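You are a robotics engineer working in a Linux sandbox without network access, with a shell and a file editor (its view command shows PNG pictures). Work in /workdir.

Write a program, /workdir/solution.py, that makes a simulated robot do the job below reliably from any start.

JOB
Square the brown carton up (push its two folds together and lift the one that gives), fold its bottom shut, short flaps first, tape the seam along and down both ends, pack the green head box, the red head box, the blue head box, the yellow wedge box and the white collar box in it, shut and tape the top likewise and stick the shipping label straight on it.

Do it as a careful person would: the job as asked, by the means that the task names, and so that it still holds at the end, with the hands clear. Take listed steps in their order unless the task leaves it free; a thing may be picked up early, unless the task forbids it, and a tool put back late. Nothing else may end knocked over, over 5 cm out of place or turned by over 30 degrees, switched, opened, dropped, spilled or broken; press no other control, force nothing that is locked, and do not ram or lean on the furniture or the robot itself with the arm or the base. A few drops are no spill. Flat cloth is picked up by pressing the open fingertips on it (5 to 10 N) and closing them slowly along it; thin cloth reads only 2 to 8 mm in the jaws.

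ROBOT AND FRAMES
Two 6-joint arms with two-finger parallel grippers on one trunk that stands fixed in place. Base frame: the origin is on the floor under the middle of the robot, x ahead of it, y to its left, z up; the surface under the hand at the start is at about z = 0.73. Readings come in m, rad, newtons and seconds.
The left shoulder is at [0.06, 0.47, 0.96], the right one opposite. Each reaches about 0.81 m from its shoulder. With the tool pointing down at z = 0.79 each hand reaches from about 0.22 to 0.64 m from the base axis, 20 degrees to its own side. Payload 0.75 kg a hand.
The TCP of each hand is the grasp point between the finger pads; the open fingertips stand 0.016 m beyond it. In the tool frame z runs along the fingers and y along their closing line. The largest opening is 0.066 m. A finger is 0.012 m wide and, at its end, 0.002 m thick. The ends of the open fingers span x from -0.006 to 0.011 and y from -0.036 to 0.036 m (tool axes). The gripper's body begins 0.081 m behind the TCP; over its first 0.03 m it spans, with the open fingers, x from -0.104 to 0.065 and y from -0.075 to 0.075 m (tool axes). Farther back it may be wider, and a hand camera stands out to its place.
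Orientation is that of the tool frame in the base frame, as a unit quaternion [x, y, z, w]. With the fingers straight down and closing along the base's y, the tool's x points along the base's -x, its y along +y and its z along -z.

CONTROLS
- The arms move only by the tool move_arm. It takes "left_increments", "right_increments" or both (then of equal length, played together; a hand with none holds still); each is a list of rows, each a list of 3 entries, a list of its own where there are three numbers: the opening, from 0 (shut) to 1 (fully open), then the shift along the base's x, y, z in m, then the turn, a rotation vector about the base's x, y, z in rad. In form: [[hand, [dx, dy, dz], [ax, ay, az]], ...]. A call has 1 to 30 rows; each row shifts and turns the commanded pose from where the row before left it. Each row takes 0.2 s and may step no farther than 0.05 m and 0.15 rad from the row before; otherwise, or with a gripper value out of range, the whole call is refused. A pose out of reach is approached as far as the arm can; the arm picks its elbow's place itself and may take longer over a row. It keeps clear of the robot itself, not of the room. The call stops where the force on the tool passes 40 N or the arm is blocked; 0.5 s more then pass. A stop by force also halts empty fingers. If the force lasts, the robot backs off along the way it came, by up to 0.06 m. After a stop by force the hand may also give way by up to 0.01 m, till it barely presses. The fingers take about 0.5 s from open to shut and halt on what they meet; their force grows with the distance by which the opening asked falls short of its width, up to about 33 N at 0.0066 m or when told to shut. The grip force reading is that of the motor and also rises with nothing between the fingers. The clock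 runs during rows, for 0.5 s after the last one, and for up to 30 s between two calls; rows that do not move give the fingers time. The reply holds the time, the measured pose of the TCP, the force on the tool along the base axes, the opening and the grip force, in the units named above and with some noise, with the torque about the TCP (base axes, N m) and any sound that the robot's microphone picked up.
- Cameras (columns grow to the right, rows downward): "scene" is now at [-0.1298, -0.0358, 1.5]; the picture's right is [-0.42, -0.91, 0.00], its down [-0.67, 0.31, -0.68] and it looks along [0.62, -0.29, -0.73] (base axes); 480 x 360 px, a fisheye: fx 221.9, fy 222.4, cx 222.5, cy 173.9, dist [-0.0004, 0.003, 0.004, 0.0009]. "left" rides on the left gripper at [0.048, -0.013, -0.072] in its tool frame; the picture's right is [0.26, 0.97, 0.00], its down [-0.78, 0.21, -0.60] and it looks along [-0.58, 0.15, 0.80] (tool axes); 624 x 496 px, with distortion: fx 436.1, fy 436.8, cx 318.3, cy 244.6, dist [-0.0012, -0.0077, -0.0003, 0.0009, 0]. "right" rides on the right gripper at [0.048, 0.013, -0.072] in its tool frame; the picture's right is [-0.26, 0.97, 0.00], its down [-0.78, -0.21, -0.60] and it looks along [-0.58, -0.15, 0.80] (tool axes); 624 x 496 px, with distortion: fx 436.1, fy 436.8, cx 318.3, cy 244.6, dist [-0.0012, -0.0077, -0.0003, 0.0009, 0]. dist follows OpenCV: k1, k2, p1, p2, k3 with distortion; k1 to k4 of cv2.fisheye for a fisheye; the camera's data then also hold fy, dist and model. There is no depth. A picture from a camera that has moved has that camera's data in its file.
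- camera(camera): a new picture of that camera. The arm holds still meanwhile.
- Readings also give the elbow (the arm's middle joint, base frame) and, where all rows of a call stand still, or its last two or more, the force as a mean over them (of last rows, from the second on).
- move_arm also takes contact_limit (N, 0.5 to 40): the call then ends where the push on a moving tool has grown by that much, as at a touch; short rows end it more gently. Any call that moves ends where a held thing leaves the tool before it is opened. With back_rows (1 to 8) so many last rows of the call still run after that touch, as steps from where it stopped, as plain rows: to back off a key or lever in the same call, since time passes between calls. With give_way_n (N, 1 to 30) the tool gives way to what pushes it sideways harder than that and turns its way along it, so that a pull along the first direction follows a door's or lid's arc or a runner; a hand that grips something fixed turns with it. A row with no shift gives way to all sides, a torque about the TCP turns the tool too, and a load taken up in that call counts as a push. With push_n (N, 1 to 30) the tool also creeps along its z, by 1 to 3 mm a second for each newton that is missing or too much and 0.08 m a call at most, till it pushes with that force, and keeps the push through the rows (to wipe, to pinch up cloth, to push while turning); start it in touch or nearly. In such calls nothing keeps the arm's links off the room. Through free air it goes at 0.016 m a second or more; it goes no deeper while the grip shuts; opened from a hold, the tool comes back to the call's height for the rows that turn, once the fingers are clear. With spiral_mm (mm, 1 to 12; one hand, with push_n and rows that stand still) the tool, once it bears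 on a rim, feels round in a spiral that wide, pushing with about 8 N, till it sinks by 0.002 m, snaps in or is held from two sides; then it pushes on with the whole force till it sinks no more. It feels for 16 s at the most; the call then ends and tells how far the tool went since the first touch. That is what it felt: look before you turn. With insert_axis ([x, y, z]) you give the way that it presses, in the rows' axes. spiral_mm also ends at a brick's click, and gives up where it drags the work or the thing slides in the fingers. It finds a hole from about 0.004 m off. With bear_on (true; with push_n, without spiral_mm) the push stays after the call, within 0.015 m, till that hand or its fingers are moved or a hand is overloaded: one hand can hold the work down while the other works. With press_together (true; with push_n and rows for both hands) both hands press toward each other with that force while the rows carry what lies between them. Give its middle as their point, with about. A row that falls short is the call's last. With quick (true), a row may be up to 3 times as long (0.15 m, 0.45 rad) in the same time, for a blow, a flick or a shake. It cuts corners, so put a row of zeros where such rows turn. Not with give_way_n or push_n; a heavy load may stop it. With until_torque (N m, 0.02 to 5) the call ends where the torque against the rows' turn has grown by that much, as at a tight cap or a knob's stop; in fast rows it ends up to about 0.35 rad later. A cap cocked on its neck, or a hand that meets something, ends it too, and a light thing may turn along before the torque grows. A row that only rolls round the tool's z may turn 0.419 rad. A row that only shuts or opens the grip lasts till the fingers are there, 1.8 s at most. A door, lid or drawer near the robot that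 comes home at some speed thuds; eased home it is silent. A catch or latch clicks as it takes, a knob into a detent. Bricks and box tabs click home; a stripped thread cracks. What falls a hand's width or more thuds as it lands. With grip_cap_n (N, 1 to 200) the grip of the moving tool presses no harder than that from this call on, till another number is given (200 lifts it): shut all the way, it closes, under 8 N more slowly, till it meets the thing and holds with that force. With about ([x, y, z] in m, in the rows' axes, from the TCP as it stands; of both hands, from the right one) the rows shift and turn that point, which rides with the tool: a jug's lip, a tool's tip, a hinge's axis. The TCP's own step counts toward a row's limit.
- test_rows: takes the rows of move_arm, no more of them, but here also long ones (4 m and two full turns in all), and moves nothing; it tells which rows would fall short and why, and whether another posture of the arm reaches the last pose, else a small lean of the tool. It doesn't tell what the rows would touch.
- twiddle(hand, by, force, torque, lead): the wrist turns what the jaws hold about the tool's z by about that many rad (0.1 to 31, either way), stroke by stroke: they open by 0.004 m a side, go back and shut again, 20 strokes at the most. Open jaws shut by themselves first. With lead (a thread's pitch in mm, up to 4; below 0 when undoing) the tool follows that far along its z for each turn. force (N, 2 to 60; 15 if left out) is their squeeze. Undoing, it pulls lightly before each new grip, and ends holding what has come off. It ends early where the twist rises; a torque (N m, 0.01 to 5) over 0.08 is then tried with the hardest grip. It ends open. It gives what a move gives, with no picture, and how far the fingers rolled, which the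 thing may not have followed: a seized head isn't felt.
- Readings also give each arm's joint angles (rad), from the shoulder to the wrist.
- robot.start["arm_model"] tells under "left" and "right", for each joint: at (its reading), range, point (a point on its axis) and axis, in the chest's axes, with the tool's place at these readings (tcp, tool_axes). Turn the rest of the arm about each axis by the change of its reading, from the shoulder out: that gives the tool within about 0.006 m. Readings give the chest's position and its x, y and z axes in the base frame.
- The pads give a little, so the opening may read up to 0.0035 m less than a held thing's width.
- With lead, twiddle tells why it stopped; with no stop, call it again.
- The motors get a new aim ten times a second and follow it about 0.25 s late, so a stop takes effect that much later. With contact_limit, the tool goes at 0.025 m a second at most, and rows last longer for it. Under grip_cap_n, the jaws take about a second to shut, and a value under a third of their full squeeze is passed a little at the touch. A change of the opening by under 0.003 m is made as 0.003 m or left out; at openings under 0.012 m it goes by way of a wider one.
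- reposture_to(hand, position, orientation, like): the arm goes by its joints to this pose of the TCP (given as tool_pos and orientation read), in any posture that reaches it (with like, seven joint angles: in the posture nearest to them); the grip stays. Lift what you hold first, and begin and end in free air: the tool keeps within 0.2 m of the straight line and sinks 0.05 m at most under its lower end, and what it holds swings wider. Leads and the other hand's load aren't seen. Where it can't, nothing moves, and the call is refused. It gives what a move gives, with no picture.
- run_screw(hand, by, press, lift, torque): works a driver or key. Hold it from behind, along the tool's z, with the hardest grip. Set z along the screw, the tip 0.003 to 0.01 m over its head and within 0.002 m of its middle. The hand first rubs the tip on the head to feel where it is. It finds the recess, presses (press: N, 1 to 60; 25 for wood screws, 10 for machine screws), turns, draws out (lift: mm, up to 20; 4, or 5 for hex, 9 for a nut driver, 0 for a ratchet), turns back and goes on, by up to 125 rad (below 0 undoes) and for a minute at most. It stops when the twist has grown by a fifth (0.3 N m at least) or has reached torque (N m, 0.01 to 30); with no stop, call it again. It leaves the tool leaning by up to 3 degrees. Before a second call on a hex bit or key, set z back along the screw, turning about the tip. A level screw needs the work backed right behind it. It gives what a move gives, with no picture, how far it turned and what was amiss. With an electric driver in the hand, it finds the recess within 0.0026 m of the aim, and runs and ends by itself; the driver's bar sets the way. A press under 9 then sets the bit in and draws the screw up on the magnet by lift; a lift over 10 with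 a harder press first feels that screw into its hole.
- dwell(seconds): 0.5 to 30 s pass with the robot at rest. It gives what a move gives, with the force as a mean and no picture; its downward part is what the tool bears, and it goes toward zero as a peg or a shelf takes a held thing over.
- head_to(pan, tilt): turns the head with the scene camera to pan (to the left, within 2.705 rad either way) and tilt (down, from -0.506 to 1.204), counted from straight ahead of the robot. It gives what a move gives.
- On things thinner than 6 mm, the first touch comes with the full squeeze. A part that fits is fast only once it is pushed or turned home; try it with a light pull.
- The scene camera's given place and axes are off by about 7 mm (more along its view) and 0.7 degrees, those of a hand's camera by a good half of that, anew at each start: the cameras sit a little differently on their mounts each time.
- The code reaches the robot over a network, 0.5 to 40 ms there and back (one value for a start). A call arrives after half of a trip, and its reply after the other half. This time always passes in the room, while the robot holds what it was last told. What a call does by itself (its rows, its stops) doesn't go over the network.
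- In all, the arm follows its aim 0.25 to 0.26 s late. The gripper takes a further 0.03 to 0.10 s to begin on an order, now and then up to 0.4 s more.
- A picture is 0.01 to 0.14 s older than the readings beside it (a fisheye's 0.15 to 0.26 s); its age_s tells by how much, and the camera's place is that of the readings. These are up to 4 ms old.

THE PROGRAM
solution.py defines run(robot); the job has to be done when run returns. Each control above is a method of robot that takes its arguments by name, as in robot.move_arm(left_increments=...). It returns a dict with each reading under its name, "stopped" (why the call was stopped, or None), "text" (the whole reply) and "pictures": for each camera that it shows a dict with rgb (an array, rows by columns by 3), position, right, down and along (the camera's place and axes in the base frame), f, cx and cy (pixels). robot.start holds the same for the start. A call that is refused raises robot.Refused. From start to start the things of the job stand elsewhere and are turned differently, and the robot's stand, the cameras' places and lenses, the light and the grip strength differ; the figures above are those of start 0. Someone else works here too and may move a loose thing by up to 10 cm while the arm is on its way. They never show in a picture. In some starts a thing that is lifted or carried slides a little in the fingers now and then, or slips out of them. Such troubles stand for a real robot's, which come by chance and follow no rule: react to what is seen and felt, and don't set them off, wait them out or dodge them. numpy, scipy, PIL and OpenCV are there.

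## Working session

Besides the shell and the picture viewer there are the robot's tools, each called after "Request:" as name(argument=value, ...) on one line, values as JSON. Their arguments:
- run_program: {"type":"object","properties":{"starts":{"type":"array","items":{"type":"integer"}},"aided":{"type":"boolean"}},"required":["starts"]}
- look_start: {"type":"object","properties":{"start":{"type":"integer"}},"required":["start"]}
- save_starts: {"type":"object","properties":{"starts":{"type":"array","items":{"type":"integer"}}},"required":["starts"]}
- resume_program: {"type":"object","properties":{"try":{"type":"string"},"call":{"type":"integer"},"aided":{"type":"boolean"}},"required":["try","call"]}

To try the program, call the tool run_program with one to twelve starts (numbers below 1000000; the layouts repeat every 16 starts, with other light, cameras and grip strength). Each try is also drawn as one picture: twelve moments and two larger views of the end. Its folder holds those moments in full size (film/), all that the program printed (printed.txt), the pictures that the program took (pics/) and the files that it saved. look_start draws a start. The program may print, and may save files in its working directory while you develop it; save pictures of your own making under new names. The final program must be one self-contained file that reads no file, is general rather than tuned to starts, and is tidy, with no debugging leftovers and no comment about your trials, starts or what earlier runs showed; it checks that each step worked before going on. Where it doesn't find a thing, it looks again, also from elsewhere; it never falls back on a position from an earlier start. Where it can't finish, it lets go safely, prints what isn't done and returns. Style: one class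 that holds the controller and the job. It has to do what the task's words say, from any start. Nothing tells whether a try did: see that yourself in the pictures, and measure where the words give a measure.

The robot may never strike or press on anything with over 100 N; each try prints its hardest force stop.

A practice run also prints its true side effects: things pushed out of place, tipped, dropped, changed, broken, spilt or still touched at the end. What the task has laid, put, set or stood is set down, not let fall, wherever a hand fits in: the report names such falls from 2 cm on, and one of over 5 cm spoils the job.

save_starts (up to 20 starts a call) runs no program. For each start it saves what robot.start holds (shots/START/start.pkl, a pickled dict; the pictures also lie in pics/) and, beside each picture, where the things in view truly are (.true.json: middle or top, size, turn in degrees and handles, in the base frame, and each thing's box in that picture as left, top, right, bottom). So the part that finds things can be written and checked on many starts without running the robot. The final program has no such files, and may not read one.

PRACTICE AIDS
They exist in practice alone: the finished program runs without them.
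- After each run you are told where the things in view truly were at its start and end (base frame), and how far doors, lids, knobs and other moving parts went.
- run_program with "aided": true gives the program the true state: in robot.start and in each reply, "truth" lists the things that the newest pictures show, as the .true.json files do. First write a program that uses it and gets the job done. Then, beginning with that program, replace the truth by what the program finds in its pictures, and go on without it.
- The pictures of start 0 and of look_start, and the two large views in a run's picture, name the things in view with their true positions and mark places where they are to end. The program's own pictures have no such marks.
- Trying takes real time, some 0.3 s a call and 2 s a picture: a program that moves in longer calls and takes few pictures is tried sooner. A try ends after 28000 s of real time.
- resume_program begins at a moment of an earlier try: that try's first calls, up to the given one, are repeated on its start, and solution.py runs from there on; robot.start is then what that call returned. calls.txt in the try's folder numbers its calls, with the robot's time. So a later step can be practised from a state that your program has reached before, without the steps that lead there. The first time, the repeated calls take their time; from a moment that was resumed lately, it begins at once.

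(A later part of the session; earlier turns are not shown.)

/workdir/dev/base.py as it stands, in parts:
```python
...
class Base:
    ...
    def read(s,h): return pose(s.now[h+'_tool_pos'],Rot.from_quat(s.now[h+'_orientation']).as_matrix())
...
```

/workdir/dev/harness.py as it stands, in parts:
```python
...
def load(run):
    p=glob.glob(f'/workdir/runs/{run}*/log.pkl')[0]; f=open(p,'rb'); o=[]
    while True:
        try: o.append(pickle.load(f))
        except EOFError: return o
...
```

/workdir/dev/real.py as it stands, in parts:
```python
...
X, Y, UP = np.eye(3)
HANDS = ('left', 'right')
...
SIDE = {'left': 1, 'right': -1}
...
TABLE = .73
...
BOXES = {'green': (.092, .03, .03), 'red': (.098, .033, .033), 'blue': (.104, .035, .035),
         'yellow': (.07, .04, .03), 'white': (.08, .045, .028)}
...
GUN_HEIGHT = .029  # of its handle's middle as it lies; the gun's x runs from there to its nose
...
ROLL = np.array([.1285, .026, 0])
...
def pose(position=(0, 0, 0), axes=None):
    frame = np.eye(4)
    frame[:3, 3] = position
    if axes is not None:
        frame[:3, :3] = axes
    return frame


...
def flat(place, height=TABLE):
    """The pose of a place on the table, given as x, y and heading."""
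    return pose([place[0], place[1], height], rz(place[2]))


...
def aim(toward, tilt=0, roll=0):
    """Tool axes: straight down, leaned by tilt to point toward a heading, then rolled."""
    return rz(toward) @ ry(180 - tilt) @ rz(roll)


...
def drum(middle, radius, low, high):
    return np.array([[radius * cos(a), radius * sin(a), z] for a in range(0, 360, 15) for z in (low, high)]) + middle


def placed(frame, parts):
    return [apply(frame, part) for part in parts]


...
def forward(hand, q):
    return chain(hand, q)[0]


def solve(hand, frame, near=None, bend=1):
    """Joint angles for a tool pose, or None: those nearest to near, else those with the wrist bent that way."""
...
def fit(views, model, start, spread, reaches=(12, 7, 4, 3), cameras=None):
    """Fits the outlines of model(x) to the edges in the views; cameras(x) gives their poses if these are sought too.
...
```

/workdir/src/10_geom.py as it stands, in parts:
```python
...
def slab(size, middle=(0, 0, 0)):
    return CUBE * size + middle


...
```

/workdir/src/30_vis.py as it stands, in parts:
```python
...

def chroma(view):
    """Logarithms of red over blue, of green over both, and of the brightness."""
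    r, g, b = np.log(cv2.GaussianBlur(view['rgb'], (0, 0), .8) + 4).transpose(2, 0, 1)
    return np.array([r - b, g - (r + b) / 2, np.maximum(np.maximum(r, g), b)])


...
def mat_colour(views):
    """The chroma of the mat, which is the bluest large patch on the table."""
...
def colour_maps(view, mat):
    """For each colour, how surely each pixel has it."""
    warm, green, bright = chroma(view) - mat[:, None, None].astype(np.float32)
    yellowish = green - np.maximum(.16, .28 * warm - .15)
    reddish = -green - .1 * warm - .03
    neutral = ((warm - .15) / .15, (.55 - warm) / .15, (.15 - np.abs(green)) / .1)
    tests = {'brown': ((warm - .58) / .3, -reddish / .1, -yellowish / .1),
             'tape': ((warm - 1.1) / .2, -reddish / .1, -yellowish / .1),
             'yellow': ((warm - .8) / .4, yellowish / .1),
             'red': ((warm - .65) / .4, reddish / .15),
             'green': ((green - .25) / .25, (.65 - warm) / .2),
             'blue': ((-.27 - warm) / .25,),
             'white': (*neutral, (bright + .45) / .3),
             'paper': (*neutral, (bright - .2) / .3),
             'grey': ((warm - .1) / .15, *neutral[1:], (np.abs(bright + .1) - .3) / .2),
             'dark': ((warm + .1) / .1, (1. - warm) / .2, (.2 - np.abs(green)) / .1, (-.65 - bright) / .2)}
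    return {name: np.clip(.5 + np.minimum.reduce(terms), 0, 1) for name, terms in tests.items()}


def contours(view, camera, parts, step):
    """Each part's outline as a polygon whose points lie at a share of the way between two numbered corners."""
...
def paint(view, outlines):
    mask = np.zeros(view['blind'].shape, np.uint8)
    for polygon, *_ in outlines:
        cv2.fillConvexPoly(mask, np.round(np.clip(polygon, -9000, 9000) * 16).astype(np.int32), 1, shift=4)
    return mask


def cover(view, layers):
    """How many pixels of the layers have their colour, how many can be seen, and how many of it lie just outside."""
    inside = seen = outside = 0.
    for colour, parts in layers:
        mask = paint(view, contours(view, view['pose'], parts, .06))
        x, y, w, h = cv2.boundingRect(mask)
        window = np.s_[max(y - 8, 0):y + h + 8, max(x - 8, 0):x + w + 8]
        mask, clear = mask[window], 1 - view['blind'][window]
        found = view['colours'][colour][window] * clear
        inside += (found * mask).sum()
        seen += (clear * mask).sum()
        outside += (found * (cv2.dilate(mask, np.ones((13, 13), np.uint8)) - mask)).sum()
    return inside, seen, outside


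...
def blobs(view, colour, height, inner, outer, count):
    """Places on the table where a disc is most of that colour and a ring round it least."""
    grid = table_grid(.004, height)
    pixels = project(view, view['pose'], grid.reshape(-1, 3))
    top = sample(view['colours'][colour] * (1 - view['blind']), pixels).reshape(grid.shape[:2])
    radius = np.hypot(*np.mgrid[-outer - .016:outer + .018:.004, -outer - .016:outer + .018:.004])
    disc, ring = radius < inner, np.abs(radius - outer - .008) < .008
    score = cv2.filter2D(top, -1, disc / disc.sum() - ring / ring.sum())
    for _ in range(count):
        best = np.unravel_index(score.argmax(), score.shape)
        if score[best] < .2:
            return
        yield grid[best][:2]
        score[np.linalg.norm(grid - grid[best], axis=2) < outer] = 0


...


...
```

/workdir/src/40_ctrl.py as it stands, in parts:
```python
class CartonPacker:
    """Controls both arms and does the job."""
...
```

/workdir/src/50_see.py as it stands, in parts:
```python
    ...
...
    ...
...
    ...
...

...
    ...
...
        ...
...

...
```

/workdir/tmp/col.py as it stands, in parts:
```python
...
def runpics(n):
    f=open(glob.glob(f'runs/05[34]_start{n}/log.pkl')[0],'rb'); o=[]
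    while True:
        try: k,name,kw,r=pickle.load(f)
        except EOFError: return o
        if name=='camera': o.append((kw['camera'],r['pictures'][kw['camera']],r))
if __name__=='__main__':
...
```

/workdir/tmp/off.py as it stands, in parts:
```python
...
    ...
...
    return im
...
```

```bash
        self.trim = {hand: np.zeros(6) for hand in HANDS}
        self.sent = {hand: self.reading(hand) for hand in HANDS}
        self.goal = {hand: self.tool(hand) for hand in HANDS}
        self.sounds = []
        self.places = {}
        self.carton = None

    # Readings.

    def reading(self, hand):
        return pose(self.reply[hand + '_tool_pos'], Rotation.from_quat(self.reply[hand + '_orientation']).as_matrix())

    def joints(self, hand):
        return np.delete(np.array(self.reply[hand + '_joint angles']), 2)

    def width(self, hand):
        return self.reply[hand + '_width']

    def torques(self, hand, q):
        """What the joints bear from the push and from the weight that is held."""
        tool, points, axes = chain(hand, q)
        middle, weight = self.weight[hand]
        loads = ((self.contact[hand], self.push[hand]), (middle, UP * weight))
        return sum((np.cross(apply(tool, point) - points, force) * axes).sum(1) for point, force in loads)

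    def error(self, hand, q):
        """How far each joint truly is from its reading."""
        return self.offsets[hand] + sag(hand, q) - LINK_GIVE * self.torques(hand, q)

    def tool(self, hand):
        q = self.joints(hand)
        return forward(hand, q + self.error(hand, q)) @ inverse(forward(hand, q)) @ self.reading(hand)

    def order(self, hand, q):
        """The joint angles to ask for so that the joints truly come to q."""
        return q - self.error(hand, q) + SERVO_GIVE * self.torques(hand, q)

    def miss(self, hand):
        return difference(self.tool(hand), self.goal[hand])

    def balls(self, hand):
        return np.vstack([hand_balls(max(self.width(hand), self.grip[hand] * JAW)), self.load[hand]])

    # Motion.

    def play(self, rows, **options):
        """Sends one call of rows per hand; returns why it ended early, if it did."""
        self.reply = self.robot.move_arm(**{hand + '_increments': r for hand, r in rows.items()}, **options)
        self.sounds += [line for line in self.reply['text'].split('\n') if 'sound' in line]
        why = self.reply['stopped'] or next((key for key in self.reply if 'out of reach' in key), None)
        if why:
            for hand in rows:
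                self.push[hand], self.trim[hand] = np.zeros(3), np.zeros(6)
                self.sent[hand], self.goal[hand] = self.reading(hand), self.tool(hand)
        return why

    def row(self, hand, target):
        step = difference(self.sent[hand], target)
        step[:3] *= min(1, .0499 / (np.linalg.norm(step[:3]) + 1e-9))
        step[3:] *= min(1, .149 / (np.linalg.norm(step[3:]) + 1e-9))
        self.sent[hand] = moved(self.sent[hand], step)
        return [self.grip[hand], step[:3].tolist(), step[3:].tolist()]

    def move(self, paths, speed=.15, turn=.5, push=None, wait=0, **options):
        """Moves hands together along straight lines through a pose or as many poses each.

        push gives the force with which each hand is to bear on its contact, at the end or at each pose.
        """
        paths = {hand: [self.goal[hand], *np.reshape(path, (-1, 4, 4))] for hand, path in paths.items()}
        count = len(next(iter(paths.values()))) - 1
        forces = {hand: np.vstack([self.push[hand], np.broadcast_to((push or {}).get(hand, 0.), (count, 3))])
                  for hand in paths}
        costs = np.full(count, 1e-6)
        for hand, path in paths.items():
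            steps = np.array([difference(a, b) for a, b in zip(path, path[1:])])
            costs = np.max([costs, np.linalg.norm(steps[:, :3], axis=1) / (.2 * speed),
                            np.linalg.norm(steps[:, 3:], axis=1) / (.2 * turn),
                            np.linalg.norm(np.diff(forces[hand], axis=0), axis=1) / 3], axis=0)
        total = np.r_[0, np.cumsum(costs)]
        shares = np.interp(np.linspace(0, total[-1], math.ceil(total[-1]) + 1)[1:], total, np.arange(count + 1))
        shares = np.r_[shares, [count] * wait]
        for first in range(0, len(shares), 30):
            rows = {hand: [] for hand in paths}
            for hand, path in paths.items():
                q = self.joints(hand)
                for share in shares[first:first + 30]:
                    k = min(int(share), count - 1)
                    goal = self.goal[hand] = blend(path[k], path[k + 1], share - k)
                    self.push[hand] = forces[hand][k] + (share - k) * (forces[hand][k + 1] - forces[hand][k])
                    solved = solve(hand, goal, q)
                    q = q if solved is None else solved
                    target = forward(hand, self.order(hand, q)) @ inverse(forward(hand, q)) @ goal
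                    rows[hand].append(self.row(hand, moved(target, self.trim[hand])))
            why = self.play(rows, **options)
            if why:
                return why
        return None

    def glide(self, paths, **options):
        """A move that has to run to its end."""
        why = self.move(paths, **options)
        require(not why, f'a move was cut short ({why})')

    def settle(self, *hands, within=.002, tries=3):
        """Makes up for what the joints' friction leaves of a move."""
        for _ in range(tries):
            off = [hand for hand in hands if np.linalg.norm(self.miss(hand)[:3]) > within]
            if not off:
                return
            for hand in off:
                self.trim[hand] = self.trim[hand] + .8 * self.miss(hand)
            self.glide({hand: self.goal[hand] for hand in off}, push=dict(self.push))

    def jaws(self, hand, opening, rows=4):
        self.grip[hand] = min(opening / JAW, 1.)
        return self.move({hand: self.goal[hand]}, push=dict(self.push), wait=rows)

    def gap_function(self, hand, obstacles):
        """The distance of that arm, by its joint angles, from the obstacles and the other arm."""
        other, balls = OTHER[hand], self.balls(hand)
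        others, sizes = arm_balls(other, self.joints(other) + self.offsets[other], self.balls(other))

        def gap(q):
            points, radii = arm_balls(hand, q, balls)
            between = np.linalg.norm(points[:, None] - others, axis=2) - radii[:, None] - sizes
            return min((distances(points, obstacles) - radii).min(), between.min() - .01)
        return gap

    def go(self, hand, goal, room=.025, speed=.22, bend=1):
        """Takes a hand to a pose by its joints, round everything that is known."""
        end = solve(hand, goal, bend=bend)
        require(margin(end) > 0, f'the {hand} hand cannot reach {goal[:3, 3].round(2)}')
        self.push[hand], self.trim[hand] = np.zeros(3), np.zeros(6)
        begin = solve(hand, self.sent[hand], self.joints(hand))
        begin = self.joints(hand) if begin is None else begin
        way = plan(2 * begin - self.order(hand, begin), end, self.gap_function(hand, self.obstacles()), room)
        require(way, f'there is no free way for the {hand} hand')
        way = [begin] + [self.order(hand, q) for q in way[1:]]
        rows = []
        for a, b in zip(way, way[1:]):
            if a[4] * b[4] < 0:  # a straight wrist is crossed by its pitch alone
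                straight, side = a + (b - a) * a[4] / (a[4] - b[4]), np.eye(6)[4] * np.sign(a[4]) * .15
                self.send(hand, rows + self.joint_rows(hand, a, straight + side, speed))
                rows, a = [], straight - side
                frame = self.sent[hand] = forward(hand, a)
                self.reply = self.robot.reposture_to(
                    hand=hand, position=frame[:3, 3].tolist(), like=np.insert(a, 2, 0).tolist(),
                    orientation=Rotation.from_matrix(frame[:3, :3]).as_quat().tolist())
            rows += self.joint_rows(hand, a, b, speed)
        self.goal[hand] = goal
        self.send(hand, rows)

    def joint_rows(self, hand, a, b, speed):
        frames = [forward(hand, q) for q in np.linspace(a, b, 21)]
        steps = np.array([difference(p, q) for p, q in zip(frames, frames[1:])]) * 20
        count = max(np.abs(b - a).max() / .2, np.linalg.norm(steps[:, :3], axis=1).max() / (.2 * speed),
                    np.linalg.norm(steps[:, 3:], axis=1).max() / .13)
        return [self.row(hand, forward(hand, q)) for q in np.linspace(a, b, int(count) + 2)[1:]]

    def send(self, hand, rows):
        for first in range(0, len(rows), 30):
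            why = self.play({hand: rows[first:first + 30]})
            require(not why, f'the {hand} hand was stopped on its way ({why})')
E
cat > 50_see.py <<'E'

    # Seeing.

    def look(self, camera):
        self.reply = self.robot.camera(camera=camera)
        picture = self.reply['pictures'][camera]
        zoom = 2 if camera == 'scene' else 1
        view = {'camera': camera, 'model': picture['model'], 'dist': picture['dist'],
                'rgb': cv2.resize(picture['rgb'].astype(np.float32), None, fx=zoom, fy=zoom),
                'focal': np.array([picture['f'], picture['fy']]) * zoom,
                'middle': (np.array([picture['cx'], picture['cy']]) + .5) * zoom - .5,
                'read': pose(picture['position'], np.column_stack([picture[k] for k in ('right', 'down', 'along')]))}
        if camera != 'scene':
            q = self.joints(camera)
            view['read'] = inverse(forward(camera, q)) @ view['read']
            view['joints'] = q + self.error(camera, q) - self.offsets[camera]
        view['pose'] = camera_pose(view, self.offsets.get(camera), self.mounts[camera])
        if camera in self.mats:
            self.classify(view)
        return view

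    def classify(self, view):
        """Adds the colours to a view, and the pixels in which the robot itself may be in the way."""
        camera = view['camera']
        view['colours'] = colour_maps(view, self.mats[camera])
        blind = np.zeros(view['rgb'].shape[:2], np.uint8)
        for hand in HANDS:
            points, radii = arm_balls(hand, self.joints(hand) + self.offsets[hand], self.balls(hand))
            depths = (points - view['pose'][:3, 3]) @ view['pose'][:3, 2]
            for pixel, depth, radius in zip(project(view, view['pose'], points), depths, radii):
                if hand != camera and depth > .05 and np.abs(pixel).max() < 3000:
                    cv2.circle(blind, pixel.astype(int).tolist(), int(view['focal'][0] * (radius + .015) / depth), 1, -1)
        dark = view['colours']['dark'] > .5
        if camera == 'scene':
            blind &= cv2.dilate((view['colours']['dark'] + view['colours']['white'] > .5).astype(np.uint8), np.ones((5, 5)))
        else:
            blind = cv2.dilate(cv2.morphologyEx(dark.astype(np.uint8), cv2.MORPH_OPEN, np.ones((11, 11))), np.ones((5, 5)))
        view['blind'] = blind.astype(np.float32)

    @staticmethod
    def layers(name, place):
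        """How a thing looks that lies at a place."""
        if name == 'carton':
            return [('brown', placed(lying_pose(place, 2), FLAT_CARTON))]
        if name == 'gun':
            return gun_layers(flat(place, TABLE + GUN_HEIGHT))
        return feeder_layers(place) if name == 'label' else box_layers(name, place)

    def spot(self, view, name):
        """Seeks a thing all over the table in one view; returns its place or None."""
        colour, height, inner, outer, middle, headings = SIGNS[name]

        def model(place):
            return self.layers(name, place)

        found = []
        for blob in blobs(view, colour, TABLE + height, inner, outer, 5):
            trials = [np.r_[blob - rz(h)[:2, :2] @ middle, h] for h in headings]
            place = search([view], model, max(trials, key=lambda p: match(view, model(p))), (inner / 2, inner / 2, 15), 3)
            place = fit([view], model, place, (.01, .01, 10))[0]
            found.append((match(view, model(place)), place))
        score, place = max(found, key=lambda item: item[0], default=(0, None))
        self.score = score
        return place if score > .5 else None

    def calibrate(self, views):
        """Fits the joints' offsets, the cameras' mounts and the things' places to the views, all at once."""
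        names = [name for name in ('carton', *BOXES) if name in self.places]
        cameras = [*HANDS, 'scene']
        mount = [.004] * 3 + [.007] * 3
        spread = np.r_[np.tile(np.radians([1, 1, 1, 3, 2, 3]), 2), mount, mount, [.007] * 3 + [.012] * 3,
                       np.tile([.0008] * 3 + [.003] * 3, len(views)), np.tile([.03, .03, 15], len(names))]
        start = np.r_[np.zeros(30 + 6 * len(views)), np.concatenate([self.places[name] for name in names])]

        def places(x):
            return dict(zip(names, x[-3 * len(names):].reshape(-1, 3)))

        def model(x):
            return [layer for name, place in places(x).items() for layer in self.layers(name, place)]

        def poses(x):
            rows = x[:30 + 6 * len(views)].reshape(-1, 6)
            return [nudged(camera_pose(view, rows[cameras.index(view['camera'])], rows[2 + cameras.index(view['camera'])]),
                           own * (view['camera'] != 'scene')) for view, own in zip(views, rows[5:])]

        x, _, counts = fit(views, model, start, spread, (70, 50, 30, 18, 10, 6, 4, 3), poses)
        self.offsets = dict(zip(HANDS, x[:12].reshape(2, 6)))
        self.mounts = dict(zip(cameras, x[12:30].reshape(3, 6)))
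        self.places.update(places(x))
        for view, camera in zip(views, poses(x)):
            view['pose'] = camera
        for hand in HANDS:
            self.goal[hand] = self.tool(hand)
        return counts
E
cat >> 30_vis.py <<'E'


def camera_pose(view, offsets, mount):
    frame = view['read']
    if 'joints' in view:
        frame = forward(view['camera'], view['joints'] + offsets) @ frame
    return nudged(frame, mount)


def require(condition, failure):
    if not condition:
        raise RuntimeError(failure)


FLAT_CARTON = carton_parts(2)
# By what a thing is first told: a colour, its height, the radii of a disc within it and of one round it, the
# disc's middle in the thing's axes, and the headings to try.
SIGNS = {'carton': ('brown', .008, .11, .22, (-.075, 0), range(45, 136, 9)),
         'gun': ('red', .055, .03, .042, ROLL[:2], range(-180, 180, 10)),
         'label': ('paper', FEEDER[2], .03, .07, (0, 0), range(-80, 81, 10)),
         **{name: (name, .016, .02, .06, (0, 0), range(0, 180, 12)) for name in BOXES}}
E
cd /workdir && cat > mk.sh <<'E'
#!/bin/bash
cat /workdir/src/*.py > /workdir/dev/real.py
E
chmod +x mk.sh && ./mk.sh && cat > tmp/off.py <<'E'
import sys,time,glob,pickle; sys.path.insert(0,'/workdir/dev'); sys.path.insert(0,'/workdir/tmp')
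from real import *; import col,lay
np.set_printoptions(precision=1,suppress=True,linewidth=200)
class Replay:
    def __init__(s,n): s.P=col.runpics(n); s.start=s.P[0][2]; s.k=0
    def camera(s,camera): assert s.P[s.k][0]==camera; s.k+=1; return s.P[s.k-1][2]
NAMES={'green':'green head box','red':'red head box','blue':'blue head box','yellow':'yellow wedge box','white':'white collar box','label':'shipping label','carton':'brown carton','gun':'red tape gun'}
def true_places(replies):
    T={}
    for r in replies: T.update({t['name']:t for t in r.get('truth') or []})
    o={}
    for k,n in NAMES.items():
        if n in T: t=T[n]; o[k]=np.r_[(t['handles'][0] if k=='gun' else t['centre'])[:2],t['yaw']+{'carton':180,'label':90}.get(k,0)]
    return o
def err(k,p,t): return 'none' if p is None else f'{(p[0]-t[0])*1000:.0f},{(p[1]-t[1])*1000:.0f},{wrap(p[2]-t[2],180 if k in BOXES else 360):.0f}'
def show(view,layers,gain=1.3):
    im=np.clip(view['rgb'][...,::-1]*gain,0,255).astype(np.uint8).copy(); im[view['blind']>0]//=2; im[...,2][view['blind']>0]+=50
    for c,parts in layers:
        for poly,*_ in contours(view,view['pose'],parts,.02): cv2.polylines(im,[np.round(np.clip(poly,-9000,9000)*16).astype(np.int32)],True,(0,255,0),1,shift=4)
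    return im
def survey(n):
    R=Replay(n); J=CartonPacker(R); R.k=1; v=J.look('scene'); J.mats['scene']=mat_colour([v]); J.classify(v); TP=true_places([p[2] for p in R.P]); line=f'{n:2d}'
    for k in NAMES:
        p=J.spot(v,k); line+=f' {k[:3]}({err(k,p,TP[k])} {J.score:.2f})'
        if p is not None: J.places[k]=p
    return R,J,v,TP,line
if __name__=='__main__':
    ims=[]
    for n in range(16):
        t0=time.time(); R,J,v,TP,line=survey(n); print(line,f'{time.time()-t0:.1f}s')
        ims.append(show(v,[l for k,p in J.places.items() for l in J.layers(k,p)])[130:450,160:680])
    cv2.imwrite('tmp/a.png',np.vstack([np.hstack(ims[i:i+3]) for i in (0,3)]))
E
python3 tmp/off.py
```

```text
Traceback (most recent call last):
  File "/workdir/tmp/off.py", line 30, in <module>
    t0=time.time(); R,J,v,TP,line=survey(n); print(line,f'{time.time()-t0:.1f}s')
                                  ~~~~~~^^^
  File "/workdir/tmp/off.py", line 22, in survey
    R=Replay(n); J=CartonPacker(R); R.k=1; v=J.look('scene'); J.mats['scene']=mat_colour([v]); J.classify(v); TP=true_places([p[2] for p in R.P]); line=f'{n:2d}'
                   ~~~~~~~~~~~~^^^
  File "/workdir/dev/real.py", line 571, in __init__
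    self.sent = {hand: self.reading(hand) for hand in HANDS}
                       ~~~~~~~~~~~~^^^^^^
  File "/workdir/dev/real.py", line 580, in reading
    return pose(self.reply[hand + '_tool_pos'], Rotation.from_quat(self.reply[hand + '_orientation']).as_matrix())
                ~~~~~~~~~~^^^^^^^^^^^^^^^^^^^^
KeyError: 'left_tool_pos'
```

```bash
cd /workdir && python3 - <<'E'
import re
s=open('src/50_see.py').read()
s=s.replace("""        self.reply = self.robot.camera(camera=camera)
        picture = self.reply['pictures'][camera]
""","""        picture = self.robot.camera(camera=camera)['pictures'][camera]
""")
open('src/50_see.py','w').write(s)
s=open('tmp/col.py').read()
s=s.replace("if name=='camera': o.append((kw['camera'],r['pictures'][kw['camera']],r))","if name=='camera': o.append((kw['camera'],r['pictures'][kw['camera']],{**last,**r}))\n        elif 'left_tool_pos' in r: last=r")
open('tmp/col.py','w').write(s)
s=open('tmp/off.py').read()
s=s.replace("s.k+=1; return","s.k+=1; s.J.reply=s.P[s.k-1][2]; return").replace("J=CartonPacker(R);","J=R.J=CartonPacker(R);")
open('tmp/off.py','w').write(s)
E
./mk.sh; python3 tmp/off.py; python3 - <<'E'
import sys; sys.path.insert(0,'/workdir/dev')
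from harness import *
L=load('050')
print(set(k for e in L for k in e[3]))
print(set(l for e in L for l in e[3]['text'].split('\n') if 'sound' in l or 'heard' in l))
E
```

```text
 0 gre(-21,-1,-1 0.76) red(-16,1,-1 0.82) blu(-35,-4,1 0.59) yel(-22,1,1 0.78) whi(-20,-0,1 0.84) lab(-22,1,-0 0.67) car(-19,2,0 0.94) gun(-19,7,1 0.71) 4.0s
 1 gre(16,2,1 0.72) red(29,0,2 0.73) blu(10,-1,-1 0.73) yel(16,1,2 0.77) whi(14,3,2 0.87) lab(24,-2,2 0.68) car(17,-1,0 0.96) gun(21,-4,-0 0.70) 3.5s
 2 gre(5,-0,-1 0.73) red(5,2,-1 0.81) blu(-13,-14,0 0.53) yel(6,1,-1 0.82) whi(6,0,-0 0.87) lab(6,-1,1 0.68) car(4,-0,-0 0.90) gun(4,-1,1 0.72) 3.6s
 3 gre(17,-7,0 0.76) red(15,-7,-0 0.86) blu(14,-5,1 0.77) yel(18,-1,5 0.81) whi(15,-2,1 0.84) lab(23,-2,3 0.68) car(71,-9,7 0.77) gun(34,-7,1 0.71) 5.3s
 4 gre(4,4,-1 0.75) red(3,6,0 0.81) blu(-1,3,-0 0.68) yel(5,2,-1 0.79) whi(3,9,-0 0.81) lab(13,-1,-1 0.68) car(4,-1,-0 0.93) gun(6,-7,1 0.72) 4.4s
 5 gre(18,15,0 0.75) red(19,12,3 0.81) blu(15,13,1 0.78) yel(16,11,-2 0.83) whi(17,9,2 0.81) lab(32,14,-3 0.64) car(20,7,0 0.90) gun(26,9,-0 0.72) 4.7s
 6 gre(6,-5,0 0.77) red(6,-5,-2 0.81) blu(6,-6,-0 0.73) yel(7,-6,0 0.78) whi(8,-7,-1 0.86) lab(7,-8,2 0.67) car(6,-8,0 0.93) gun(6,-10,1 0.71) 3.6s
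 7 gre(-10,-4,0 0.71) red(-12,-4,3 0.75) blu(-9,-8,0 0.81) yel(-6,-3,2 0.80) whi(-8,-3,0 0.85) lab(-8,-0,0 0.64) car(-3,-1,1 0.93) gun(5,-1,2 0.70) 4.5s
 8 gre(18,9,-1 0.66) red(8,5,-1 0.83) blu(-14,1,-1 0.52) yel(9,6,4 0.80) whi(9,8,0 0.83) lab(8,6,-1 0.66) car(8,5,-1 0.95) gun(6,8,-0 0.72) 4.3s
 9 gre(5,-17,-3 0.74) red(6,-13,-4 0.78) blu(4,-17,0 0.73) yel(5,-14,-4 0.79) whi(5,-19,0 0.85) lab(5,-17,-1 0.69) car(46,-15,-2 0.82) gun(-2,-15,-0 0.71) 4.7s
10 gre(-12,-4,-0 0.74) red(-10,-3,3 0.71) blu(none 0.50) yel(-8,-7,-9 0.73) whi(-14,-5,-1 0.84) lab(-17,-3,2 0.69) car(-14,-1,1 0.91) gun(-17,7,-0 0.70) 4.1s
11 gre(8,9,1 0.77) red(10,12,2 0.82) blu(12,12,1 0.73) yel(12,9,3 0.82) whi(14,11,-2 0.82) lab(22,9,0 0.67) car(14,4,-0 0.96) gun(19,-1,1 0.71) 4.0s
12 gre(11,11,-1 0.73) red(11,15,0 0.85) blu(14,16,1 0.78) yel(10,15,1 0.83) whi(12,15,-0 0.83) lab(19,14,1 0.68) car(14,12,0 0.96) gun(17,10,1 0.72) 4.0s
13 gre(16,-1,-1 0.74) red(17,-1,-1 0.80) blu(-4,-6,1 0.52) yel(21,0,7 0.75) whi(21,0,-1 0.83) lab(20,-2,-1 0.65) car(15,-1,-1 0.96) gun(11,2,-1 0.72) 2.8s
14 gre(12,11,0 0.71) red(13,13,1 0.80) blu(9,14,1 0.74) yel(24,13,3 0.80) whi(19,14,-1 0.83) lab(29,16,3 0.69) car(19,10,1 0.96) gun(27,7,2 0.72) 3.4s
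15 gre(10,12,1 0.73) red(7,12,0 0.86) blu(9,14,-0 0.72) yel(12,12,-0 0.81) whi(20,6,1 0.78) lab(21,15,-1 0.65) car(16,5,3 0.93) gun(21,-6,1 0.71) 3.4s
{'stopped', 'pictures', 'left_torque', 'head pan, tilt', 'right_width', 'right_joint angles', 'left_elbow', 'taken', 'left_tool_pos', 'right_wrist_force', "right joints allow a turn about the tool's z of", 'left_grip_force', 'left_wrist_force', 'chest axes', 'left_mean force', 'right_orientation', 'chest position', 'heard', 'left_orientation', 'left_joint angles', 'right_torque', 'truth', 'text', 'right_grip_force', 'time_s', 'right_elbow', 'left_width', "left joints allow a turn about the tool's z of", 'right_tool_pos', 'right_mean force'}
{'heard: snap', 'heard: rip, rip', 'heard: rip'}
```

View /workdir/tmp/a.png

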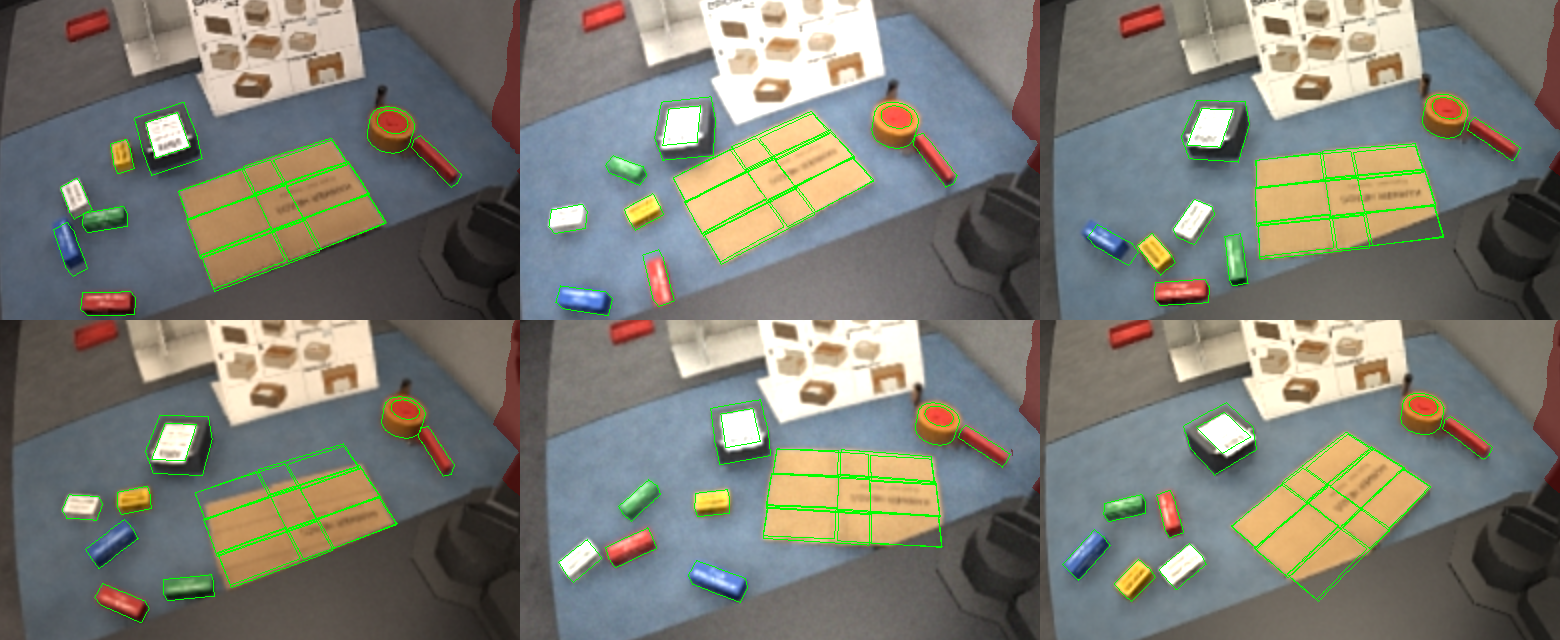

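```bash
cd /workdir && python3 - <<'E'
s=open('src/30_vis.py').read()
s=s.replace("""'blue': ((-.27 - warm) / .25,),""","""'blue': ((-.2 - warm) / .2,),
             'plain': ((warm - .1) / .15, *neutral[1:]),""")
s=s.replace("""    return {name: np.clip(.5 + np.minimum.reduce(terms), 0, 1) for name, terms in tests.items()}""",
"""    maps = {name: np.clip(.5 + np.minimum.reduce(terms), 0, 1) for name, terms in tests.items()}
    for name in (*BOXES, 'paper'):  # closes the gaps that the lettering leaves
        maps[name] = cv2.morphologyEx(maps[name], cv2.MORPH_CLOSE, disc(4))
    return maps""")
s=s.replace("def chroma(view):","""def disc(radius):
    return cv2.getStructuringElement(cv2.MORPH_ELLIPSE, (2 * radius + 1,) * 2)


def chroma(view):""")
s=s.replace("cv2.dilate(mask, np.ones((13, 13), np.uint8))","cv2.dilate(mask, disc(6))")
s=s.replace("disc, ring = radius < inner","core, ring = radius < inner").replace("disc / disc.sum()","core / core.sum()")
s=s.replace("FLAT_CARTON = ","PLINTH = slab((.27, 1.3, .1), (.04, 0, .78))\nFLAT_CARTON = ")
open('src/30_vis.py','w').write(s)
s=open('src/50_see.py').read()
a=s.index("        dark = view['colours']['dark'] > .5"); b=s.index("        view['blind'] = blind")
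s=s[:a]+"""        dark, plain = (np.uint8(view['colours'][name] > .5) for name in ('dark', 'plain'))
        if camera == 'scene':
            view['blind'] = blind
            blind |= cv2.dilate(paint(view, contours(view, view['pose'], [PLINTH], .1)), disc(6))
            blind &= cv2.dilate(cv2.morphologyEx(dark | plain, cv2.MORPH_OPEN, disc(2)), disc(3))
        else:
            blind = cv2.dilate(cv2.morphologyEx(dark, cv2.MORPH_OPEN, disc(6)), disc(2))
"""+s[b:]
s=s.replace("            view['blind'] = blind\n","")
open('src/50_see.py','w').write(s)
s=open('src/30_vis.py').read()
s=s.replace("np.zeros(view['blind'].shape, np.uint8)","np.zeros(view['rgb'].shape[:2], np.uint8)")
open('src/30_vis.py','w').write(s)
E
./mk.sh; cat > tmp/off2.py <<'E'
from off import *
def cal(n):
    R,J,v,TP,line=survey(n); V=[v]; extra=[]
    for c,p,r in R.P[2:]:
        k=R.k; w=J.look(c); w['reply']=J.reply
        (extra if k in(2,8) else V).append(w)
    for h in HANDS: J.mats[h]=mat_colour([w for w in V if w['camera']==h])
    for w in V[1:]+extra: J.reply=w['reply']; J.classify(w)
    t0=time.time(); cnt=J.calibrate(V)
    return J,V,extra,TP,cnt,time.time()-t0,line
def one(n):
    J,V,extra,TP,cnt,dt,line=cal(n)
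    for w in extra: w['pose']=camera_pose(w,J.offsets['right'],J.mounts['right'])
    g=J.spot(extra[0],'gun'); gs=J.score; l=J.spot(V[0],'label')
    o=f"{n:2d} "+' '.join(f'{k[:3]}({err(k,J.places.get(k),TP[k])})' for k in ('carton',*BOXES))+f" gun({err('gun',g,TP['gun'])} {gs:.2f}) lab({err('label',l,TP['label'])}) min{min(cnt)} {dt:.0f}s L{np.degrees(J.offsets['left'])} R{np.degrees(J.offsets['right'])}"
    pickle.dump((J.offsets,J.mounts,J.mats,J.places),open(f'tmp/cal{n}.pkl','wb'))
    if n==int(sys.argv[1]):
        ims=[cv2.resize(show(w,[l for k,p in J.places.items() for l in J.layers(k,g if k=='gun' else p)]),(390,310),interpolation=cv2.INTER_AREA) for w in V+extra[:1]]
        cv2.imwrite('tmp/a.png',np.vstack([np.hstack(ims[i:i+4]) for i in (0,4,8)]))
    return o
if __name__=='__main__':
    import multiprocessing as mp; cv2.setNumThreads(1)
    with mp.Pool(2) as p:
        for o in p.imap(one,[int(a) for a in sys.argv[2:]] or range(16)): print(o)
E
OMP_NUM_THREADS=1 python3 tmp/off2.py 3
```

```text
 0 car(-2,0,-0) gre(-1,1,-0) red(-2,1,-0) blu(-1,1,0) yel(-0,1,0) whi(-1,1,0) gun(-4,3,0 0.75) lab(-2,-0,-0) min155 5s L[ 0.  -0.3  0.1 -0.2  0.  -0.2] R[ 0.7 -0.3  0.4 -1.6 -0.1 -3.7]
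 1 car(1,-1,-0) gre(4,-2,-0) red(2,1,0) blu(4,1,-1) yel(4,-0,-0) whi(5,0,-0) gun(-1,-0,1 0.70) lab(6,-4,1) min141 4s L[ 1.4  0.1 -0.6 -2.9 -1.1 -1.1] R[-0.9 -0.3  0.   2.   0.1  2.9]
 2 car(4,8,1) gre(2,7,1) red(0,8,0) blu(0,11,1) yel(1,9,1) whi(2,9,0) gun(12,14,2 0.75) lab(3,10,2) min155 5s L[ 0.2  0.1 -0.1 -4.   1.4  1.6] R[ 0.3  0.1 -0.7  2.4 -1.7 -1.6]
 3 car(-2,-3,-0) gre(-1,-2,-1) red(0,-0,-1) blu(1,-2,-1) yel(1,-3,0) whi(2,-3,-1) gun(-9,-3,1 0.74) lab(1,-4,1) min125 4s L[-0.5 -0.2  0.1  2.4 -1.   0. ] R[ 0.1  0.1 -0.4 -2.2  2.   1.7]
 4 car(-8,-0,-1) gre(-3,-1,-0) red(-4,0,-1) blu(-6,2,-1) yel(-6,-1,-1) whi(-2,1,-1) gun(-11,-0,1 0.74) lab(-4,-2,-2) min171 5s L[ 1.1 -0.  -0.7 -1.6  1.   2.7] R[-1.9 -0.2 -0.4  3.6  4.   1. ]
 5 car(0,-1,-0) gre(3,1,-0) red(2,0,0) blu(3,2,0) yel(1,2,-1) whi(1,1,-1) gun(-2,-3,1 0.73) lab(5,1,-2) min132 4s L[ 1.1 -0.2  0.1 -2.5 -1.2 -0.6] R[ 0.6 -0.2 -0.1 -2.4 -0.1  0.8]
 6 car(-4,-4,-0) gre(-1,-3,-1) red(-3,-2,-0) blu(0,-1,-1) yel(0,-3,-0) whi(1,-3,-1) gun(-9,-3,1 0.76) lab(-3,-6,2) min208 5s L[-0.9 -0.7  0.9  3.9 -1.9  3. ] R[-0.7 -0.4  0.5  0.2  1.4 -0.9]
 7 car(-1,0,0) gre(-2,3,-0) red(-1,2,1) blu(-2,2,0) yel(-2,1,-0) whi(-1,1,0) gun(-3,2,1 0.75) lab(0,1,0) min145 4s L[-1.6 -0.6  0.1  4.1  1.1 -1.2] R[-0.2 -0.1  0.1  0.5 -0.  -1.9]
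 8 car(2,4,0) gre(-1,3,1) red(-0,5,0) blu(0,4,0) yel(-2,5,1) whi(-0,6,1) gun(3,5,0 0.74) lab(2,5,-0) min216 5s L[ 0.6 -0.4  0.3 -2.6  0.3  0.9] R[ 1.6  0.1 -0.3 -2.9 -1.1 -1.4]
 9 car(-5,2,0) gre(-5,3,-0) red(-6,3,-0) blu(-5,4,-0) yel(-5,2,0) whi(-4,3,0) gun(-3,5,1 0.71) lab(-4,3,-0) min132 4s L[ 1.1 -0.3  0.5 -2.9  0.4  0.6] R[ 0.8 -0.6  0.8 -1.  -0.4  2. ]
10 car(1,3,0) gre(1,4,-1) red(-0,4,0) blu(1,3,-1) yel(2,5,-0) whi(1,3,-0) gun(1,3,0 0.75) lab(1,2,3) min153 4s L[ 1.4 -0.1  0.3 -3.7 -2.  -1.4] R[-0.1 -0.1 -0.3  1.  -0.  -2.5]
11 car(-2,4,0) gre(-5,4,0) red(-5,6,1) blu(-4,6,1) yel(-4,5,1) whi(-3,6,0) gun(0,5,1 0.76) lab(1,7,-0) min167 4s L[-1.1 -0.7  0.5  1.   1.9 -0.6] R[-0.9 -0.3 -0.1  3.5  0.2 -1.8]
12 car(2,4,0) gre(1,4,-0) red(1,5,0) blu(2,6,0) yel(1,5,1) whi(0,6,0) gun(3,5,0 0.76) lab(3,5,1) min194 5s L[-0.2 -0.2 -0.  -1.1  0.4  1.4] R[ 0.  -0.3 -0.3  1.2 -0.8  0.4]
13 car(6,6,0) gre(6,6,0) red(7,6,0) blu(7,7,0) yel(7,6,1) whi(7,7,-0) gun(10,5,1 0.71) lab(4,7,-0) min149 4s L[ 1.2  0.2 -0.2 -5.  -1.2  0.2] R[-0.  -0.5 -0.2  2.  -2.  -3.5]
14 car(6,2,0) gre(6,1,-0) red(6,3,-0) blu(5,3,0) yel(7,2,1) whi(7,3,-0) gun(10,4,2 0.75) lab(10,3,-0) min208 6s L[ 1.6 -0.  -0.3 -4.6 -1.8 -1.5] R[ 1.   0.2 -0.6 -2.1 -1.3  0.4]
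15 car(-2,-3,-1) gre(-1,-2,-1) red(0,-1,-0) blu(2,-1,-1) yel(1,-2,-1) whi(-3,-4,-0) gun(-7,-0,0 0.74) lab(-0,-4,-3) min168 5s L[-1.5 -0.7 -0.1  5.   0.2 -1.9] R[-0.7 -0.2  0.   0.5  1.5 -1.2]
```

View /workdir/tmp/a.png

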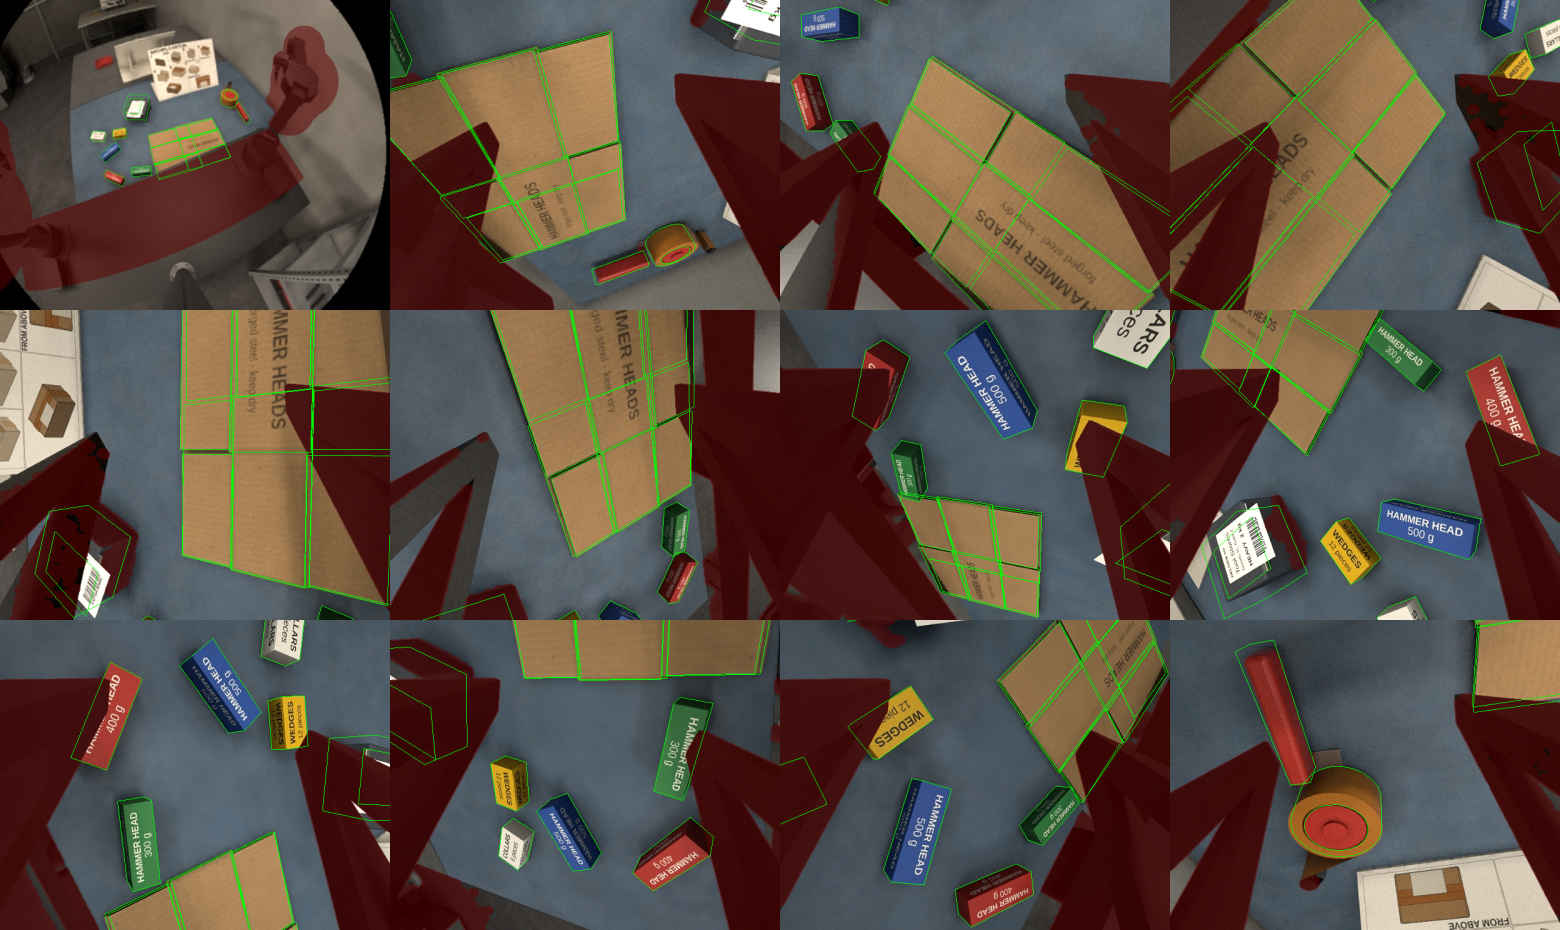

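```bash
cd /workdir && cat > tmp/off3.py <<'E'
from off2 import *
import real
def one(n):
    J,V,extra,TP,cnt,dt,line=cal(n); est=dict(J.offsets); P=dict(J.places)
    f0=real.fit
    def pinned(views,model,start,spread,reaches,cams):
        spread=spread.copy(); spread[-18:]=np.tile([.0004,.0004,.4],6); return f0(views,model,start,spread,reaches,cams)
    for k in ('carton',*BOXES): J.places[k]=TP[k].copy()
    real.fit=pinned; J.calibrate(V); real.fit=f0; o=f'{n:2d}'
    A=np.array([P[k][:2] for k in ('carton',*BOXES)]); B=np.array([TP[k][:2] for k in ('carton',*BOXES)])
    for h in HANDS:
        g=-90*SIDE[h]; o+=' '+h[0]
        for z,t,r in ((.9,30,0),(.8,82,-SIDE[h]*235),(.75,25,g)):
            T=pose([.33,-.1+SIDE[h]*.1,z],aim(g,t,r)); q=solve(h,T); d=forward(h,q+est[h])[:3,3]-forward(h,q+J.offsets[h])[:3,3]
            d[:2]-=P['carton'][:2]-TP['carton'][:2]; o+=' '+','.join(f'{x*1000:.0f}' for x in d)
    return o+f" R{np.degrees(J.offsets['right'])} {J.mounts['right'][:3]*1000}"
if __name__=='__main__':
    import multiprocessing as mp; cv2.setNumThreads(1)
    with mp.Pool(2) as p:
        for o in p.imap(one,[1,2,4,6,9,11,13,14]): print(o)
E
OMP_NUM_THREADS=1 python3 tmp/off3.py; python3 - <<'E'
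import pickle
for n in (0,2,4,13,14):
    s=pickle.load(open(f'/workdir/shots/{n}/start.pkl','rb')); print(s['chest position'],s['chest axes'][0],s['chest axes'][2])
E
```

```text
 1 l 1,1,1 1,1,1 1,0,1 r -1,0,0 -0,-0,0 -0,-0,0 R[-0.8 -0.3  0.1  2.   0.1  2.7] [-2.2  0.8  2.1]
 2 l 0,-1,-4 0,-2,-2 -0,-1,-3 r -3,-2,3 -3,-4,0 -2,-2,1 R[-0.3 -0.2  0.2  2.6 -1.8 -1.9] [-3.3 -0.3 10.3]
 4 l 4,0,-1 4,0,-1 4,1,-0 r 3,-0,-1 4,1,1 3,-1,0 R[-2.2  0.3 -1.4  3.2  4.3  0.1] [-3.4 -1.5  7.7]
 6 l 3,1,0 3,1,-0 3,1,-0 r 2,1,-1 2,2,1 2,1,1 R[-0.6  0.1 -0.3  0.   1.6 -1.1] [ 1.1  2.5 -4.2]
 9 l 1,-0,-2 1,-1,-1 1,0,-1 r 0,-1,0 1,-0,1 1,-1,1 R[ 0.3 -0.2  0.2 -1.1 -0.2  1.7] [ 0.2 -7.2  5.5]
11 l 0,-0,-2 0,-1,-1 -0,0,-1 r -0,-1,0 -0,-1,-0 -0,-1,-0 R[-1.5 -0.4  0.1  3.4  0.2 -2. ] [-1.3  0.3  0.5]
13 l 1,-1,1 1,-1,1 1,-1,1 r -3,-3,4 -3,-4,1 -2,-2,2 R[-0.1 -0.5  0.6  2.1 -2.1 -3.8] [-0.8 -1.9  0.3]
14 l -0,0,0 -0,0,0 -0,0,0 r -2,-1,1 -2,-2,-1 -2,-0,0 R[ 1.2 -0.2  0.2 -2.  -1.4  0.5] [ 1.7  1.8 -3.2]
[-0.0001, 0.0001, 0.9598] [1.0, -0.0002, 0.0] [0.0, 0.0, 1.0]
[-0.0002, 0.0001, 0.96] [1.0, -0.0002, 0.0] [0.0, 0.0, 1.0]
[-0.0001, -0.0, 0.9599] [1.0, -0.0002, 0.0] [0.0, 0.0, 1.0]
[-0.0, -0.0001, 0.9601] [1.0, -0.0002, 0.0] [0.0, 0.0, 1.0]
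[0.0001, 0.0002, 0.96] [1.0, -0.0002, 0.0] [0.0, 0.0, 1.0]
```

```bash
cd /workdir && cat > tmp/off4.py <<'E'
from off2 import *
import real
np.set_printoptions(precision=1)
def one(n):
    J,V,extra,TP,cnt,dt,line=cal(n); f0=real.fit
    def pinned(views,model,start,spread,reaches,cams):
        spread=spread.copy(); spread[-18:]=np.tile([.0004,.0004,.4],6); return f0(views,model,start,spread,reaches,cams)
    for k in ('carton',*BOXES): J.places[k]=TP[k].copy()
    real.fit=pinned; J.calibrate(V); real.fit=f0
    w=extra[0]; w['pose']=camera_pose(w,J.offsets['right'],J.mounts['right'])
    def model(x):
        F=flat(x[:3],TABLE+GUN_HEIGHT); u0,u1,hw,hh,ch,r,z0,z1,hr,hz,cv=x[3:]
        handle=np.array([[u,s*a,t*b] for u in(u0,u1) for s in(1,-1) for t in(1,-1) for a,b in((hw,hh-ch),(hw-ch,hh))]); c=[ROLL[0],cv,0]
        return [('red',placed(F,[handle,drum(c,hr,hz-.002,hz)])),('brown',placed(F,[drum(c,r,z0,z1)]))]
    x0=np.r_[TP['gun'],-.065,.068,.011,.015,.004,.052,-.024,.024,.036,.026,.026]
    x,s,c=fit([w,V[1]],model,x0,[.004,.004,2]+[.004]*11)
    def lab(x): F=flat(x[:3]); L=slab((x[3],x[4],.0002),UP*x[5]); return [('paper',placed(F,[L]))]
    y,s2,c2=fit(V[1:]+extra,lab,np.r_[TP['label'],.114,.076,.075],[.005,.005,2,.005,.005,.003])
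    return f"{n} {err('gun',x[:3],TP['gun'])} {x[3:]*1000} {c} | {err('label',y[:3],TP['label'])} {y[3:]*1000} {sum(c2)}"
if __name__=='__main__':
    import multiprocessing as mp; cv2.setNumThreads(1)
    with mp.Pool(2) as p:
        for o in p.imap(one,[0,1,3,5,8,10]): print(o)
E
OMP_NUM_THREADS=1 python3 tmp/off4.py; python3 - <<'E'
import sys; sys.path.insert(0,'/workdir/dev')
from job import *
for run,n in (('052',336),('050',249),('021',46),('025',70)):
    st=pickle.load(open(glob.glob(f'/workdir/runs/{run}*/state_{n}.pkl')[0],'rb')); print(run,st['C'][:3,3],st['shear'],st['flaps'])
E
ls runs/050*/pics | grep png | tr '\n' ' '
```

```text
0 -1,-0,0 [-64.8  68.5  10.6  16.4   4.5  53.5 -25.7  25.3  37.7  25.2  26.5] [101, 118] | -0,-0,-0 [115.2  76.9  75.6] 134
1 -0,1,-0 [-64.8  71.4  10.8  14.3   4.5  53.1 -26.4  26.1  37.9  25.5  26.4] [78, 89] | 0,-1,0 [115.   76.7  74.6] 114
3 -2,-4,0 [-61.5  69.6  10.8  15.9   3.7  53.6 -26.7  25.1  37.9  24.5  26.8] [118, 122] | 0,-1,-0 [114.5  76.8  75.2] 107
5 2,-1,-0 [-60.5  68.9  13.4  11.    2.3  54.3 -28.8  21.4  37.5  22.2  24.7] [112, 91] | -0,-1,0 [115.3  77.9  76.2] 120
8 0,3,0 [-64.8  67.1  11.5  16.2   4.9  53.1 -25.5  25.1  37.2  25.5  26.5] [121, 122] | -0,-1,-0 [113.2  76.4  75.6] 122
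10 -0,2,-0 [-64.6  69.   10.7  15.1   4.6  53.4 -24.7  25.8  37.5  25.8  26.7] [109, 111] | 0,-0,-0 [114.1  76.2  75.3] 158
052 [ 0.3503 -0.0792  0.78  ] 87.5 {'fb': 90.2, 'ft': -48.4, 'rb': 89.9, 'rt': -0.0, 'bt': -46.5, 'lb': 89.9, 'lt': -0.0}
050 [ 0.3403 -0.167   0.854 ] 87.5 {'fb': 90.4, 'bb': 90.3, 'bt': 0.7, 'lb': 94.5, 'lt': -0.0}
021 [ 0.354  -0.1513  0.8082] 83.7 {'fb': 0.8, 'ft': 0.1, 'rb': -0.0, 'bb': 0.0, 'bt': 0.0, 'lt': 0.0}
025 [ 0.3545 -0.045   0.854 ] 91.2 {'fb': 0.8, 'rb': 0.2, 'bb': 0.0, 'lb': 0.0, 'lt': 0.0}
276_scene.png 287_scene.png 289_right.png 303_right.png 307_scene.png 309_scene.png 310_right.png 314_scene.png 320_scene.png 323_scene.png 331_scene.png 332_left.png 336_scene.png 337_left.png 339_scene.png 341_scene.png 343_scene.png 344_left.png 346_scene.png 347_left.png 
```

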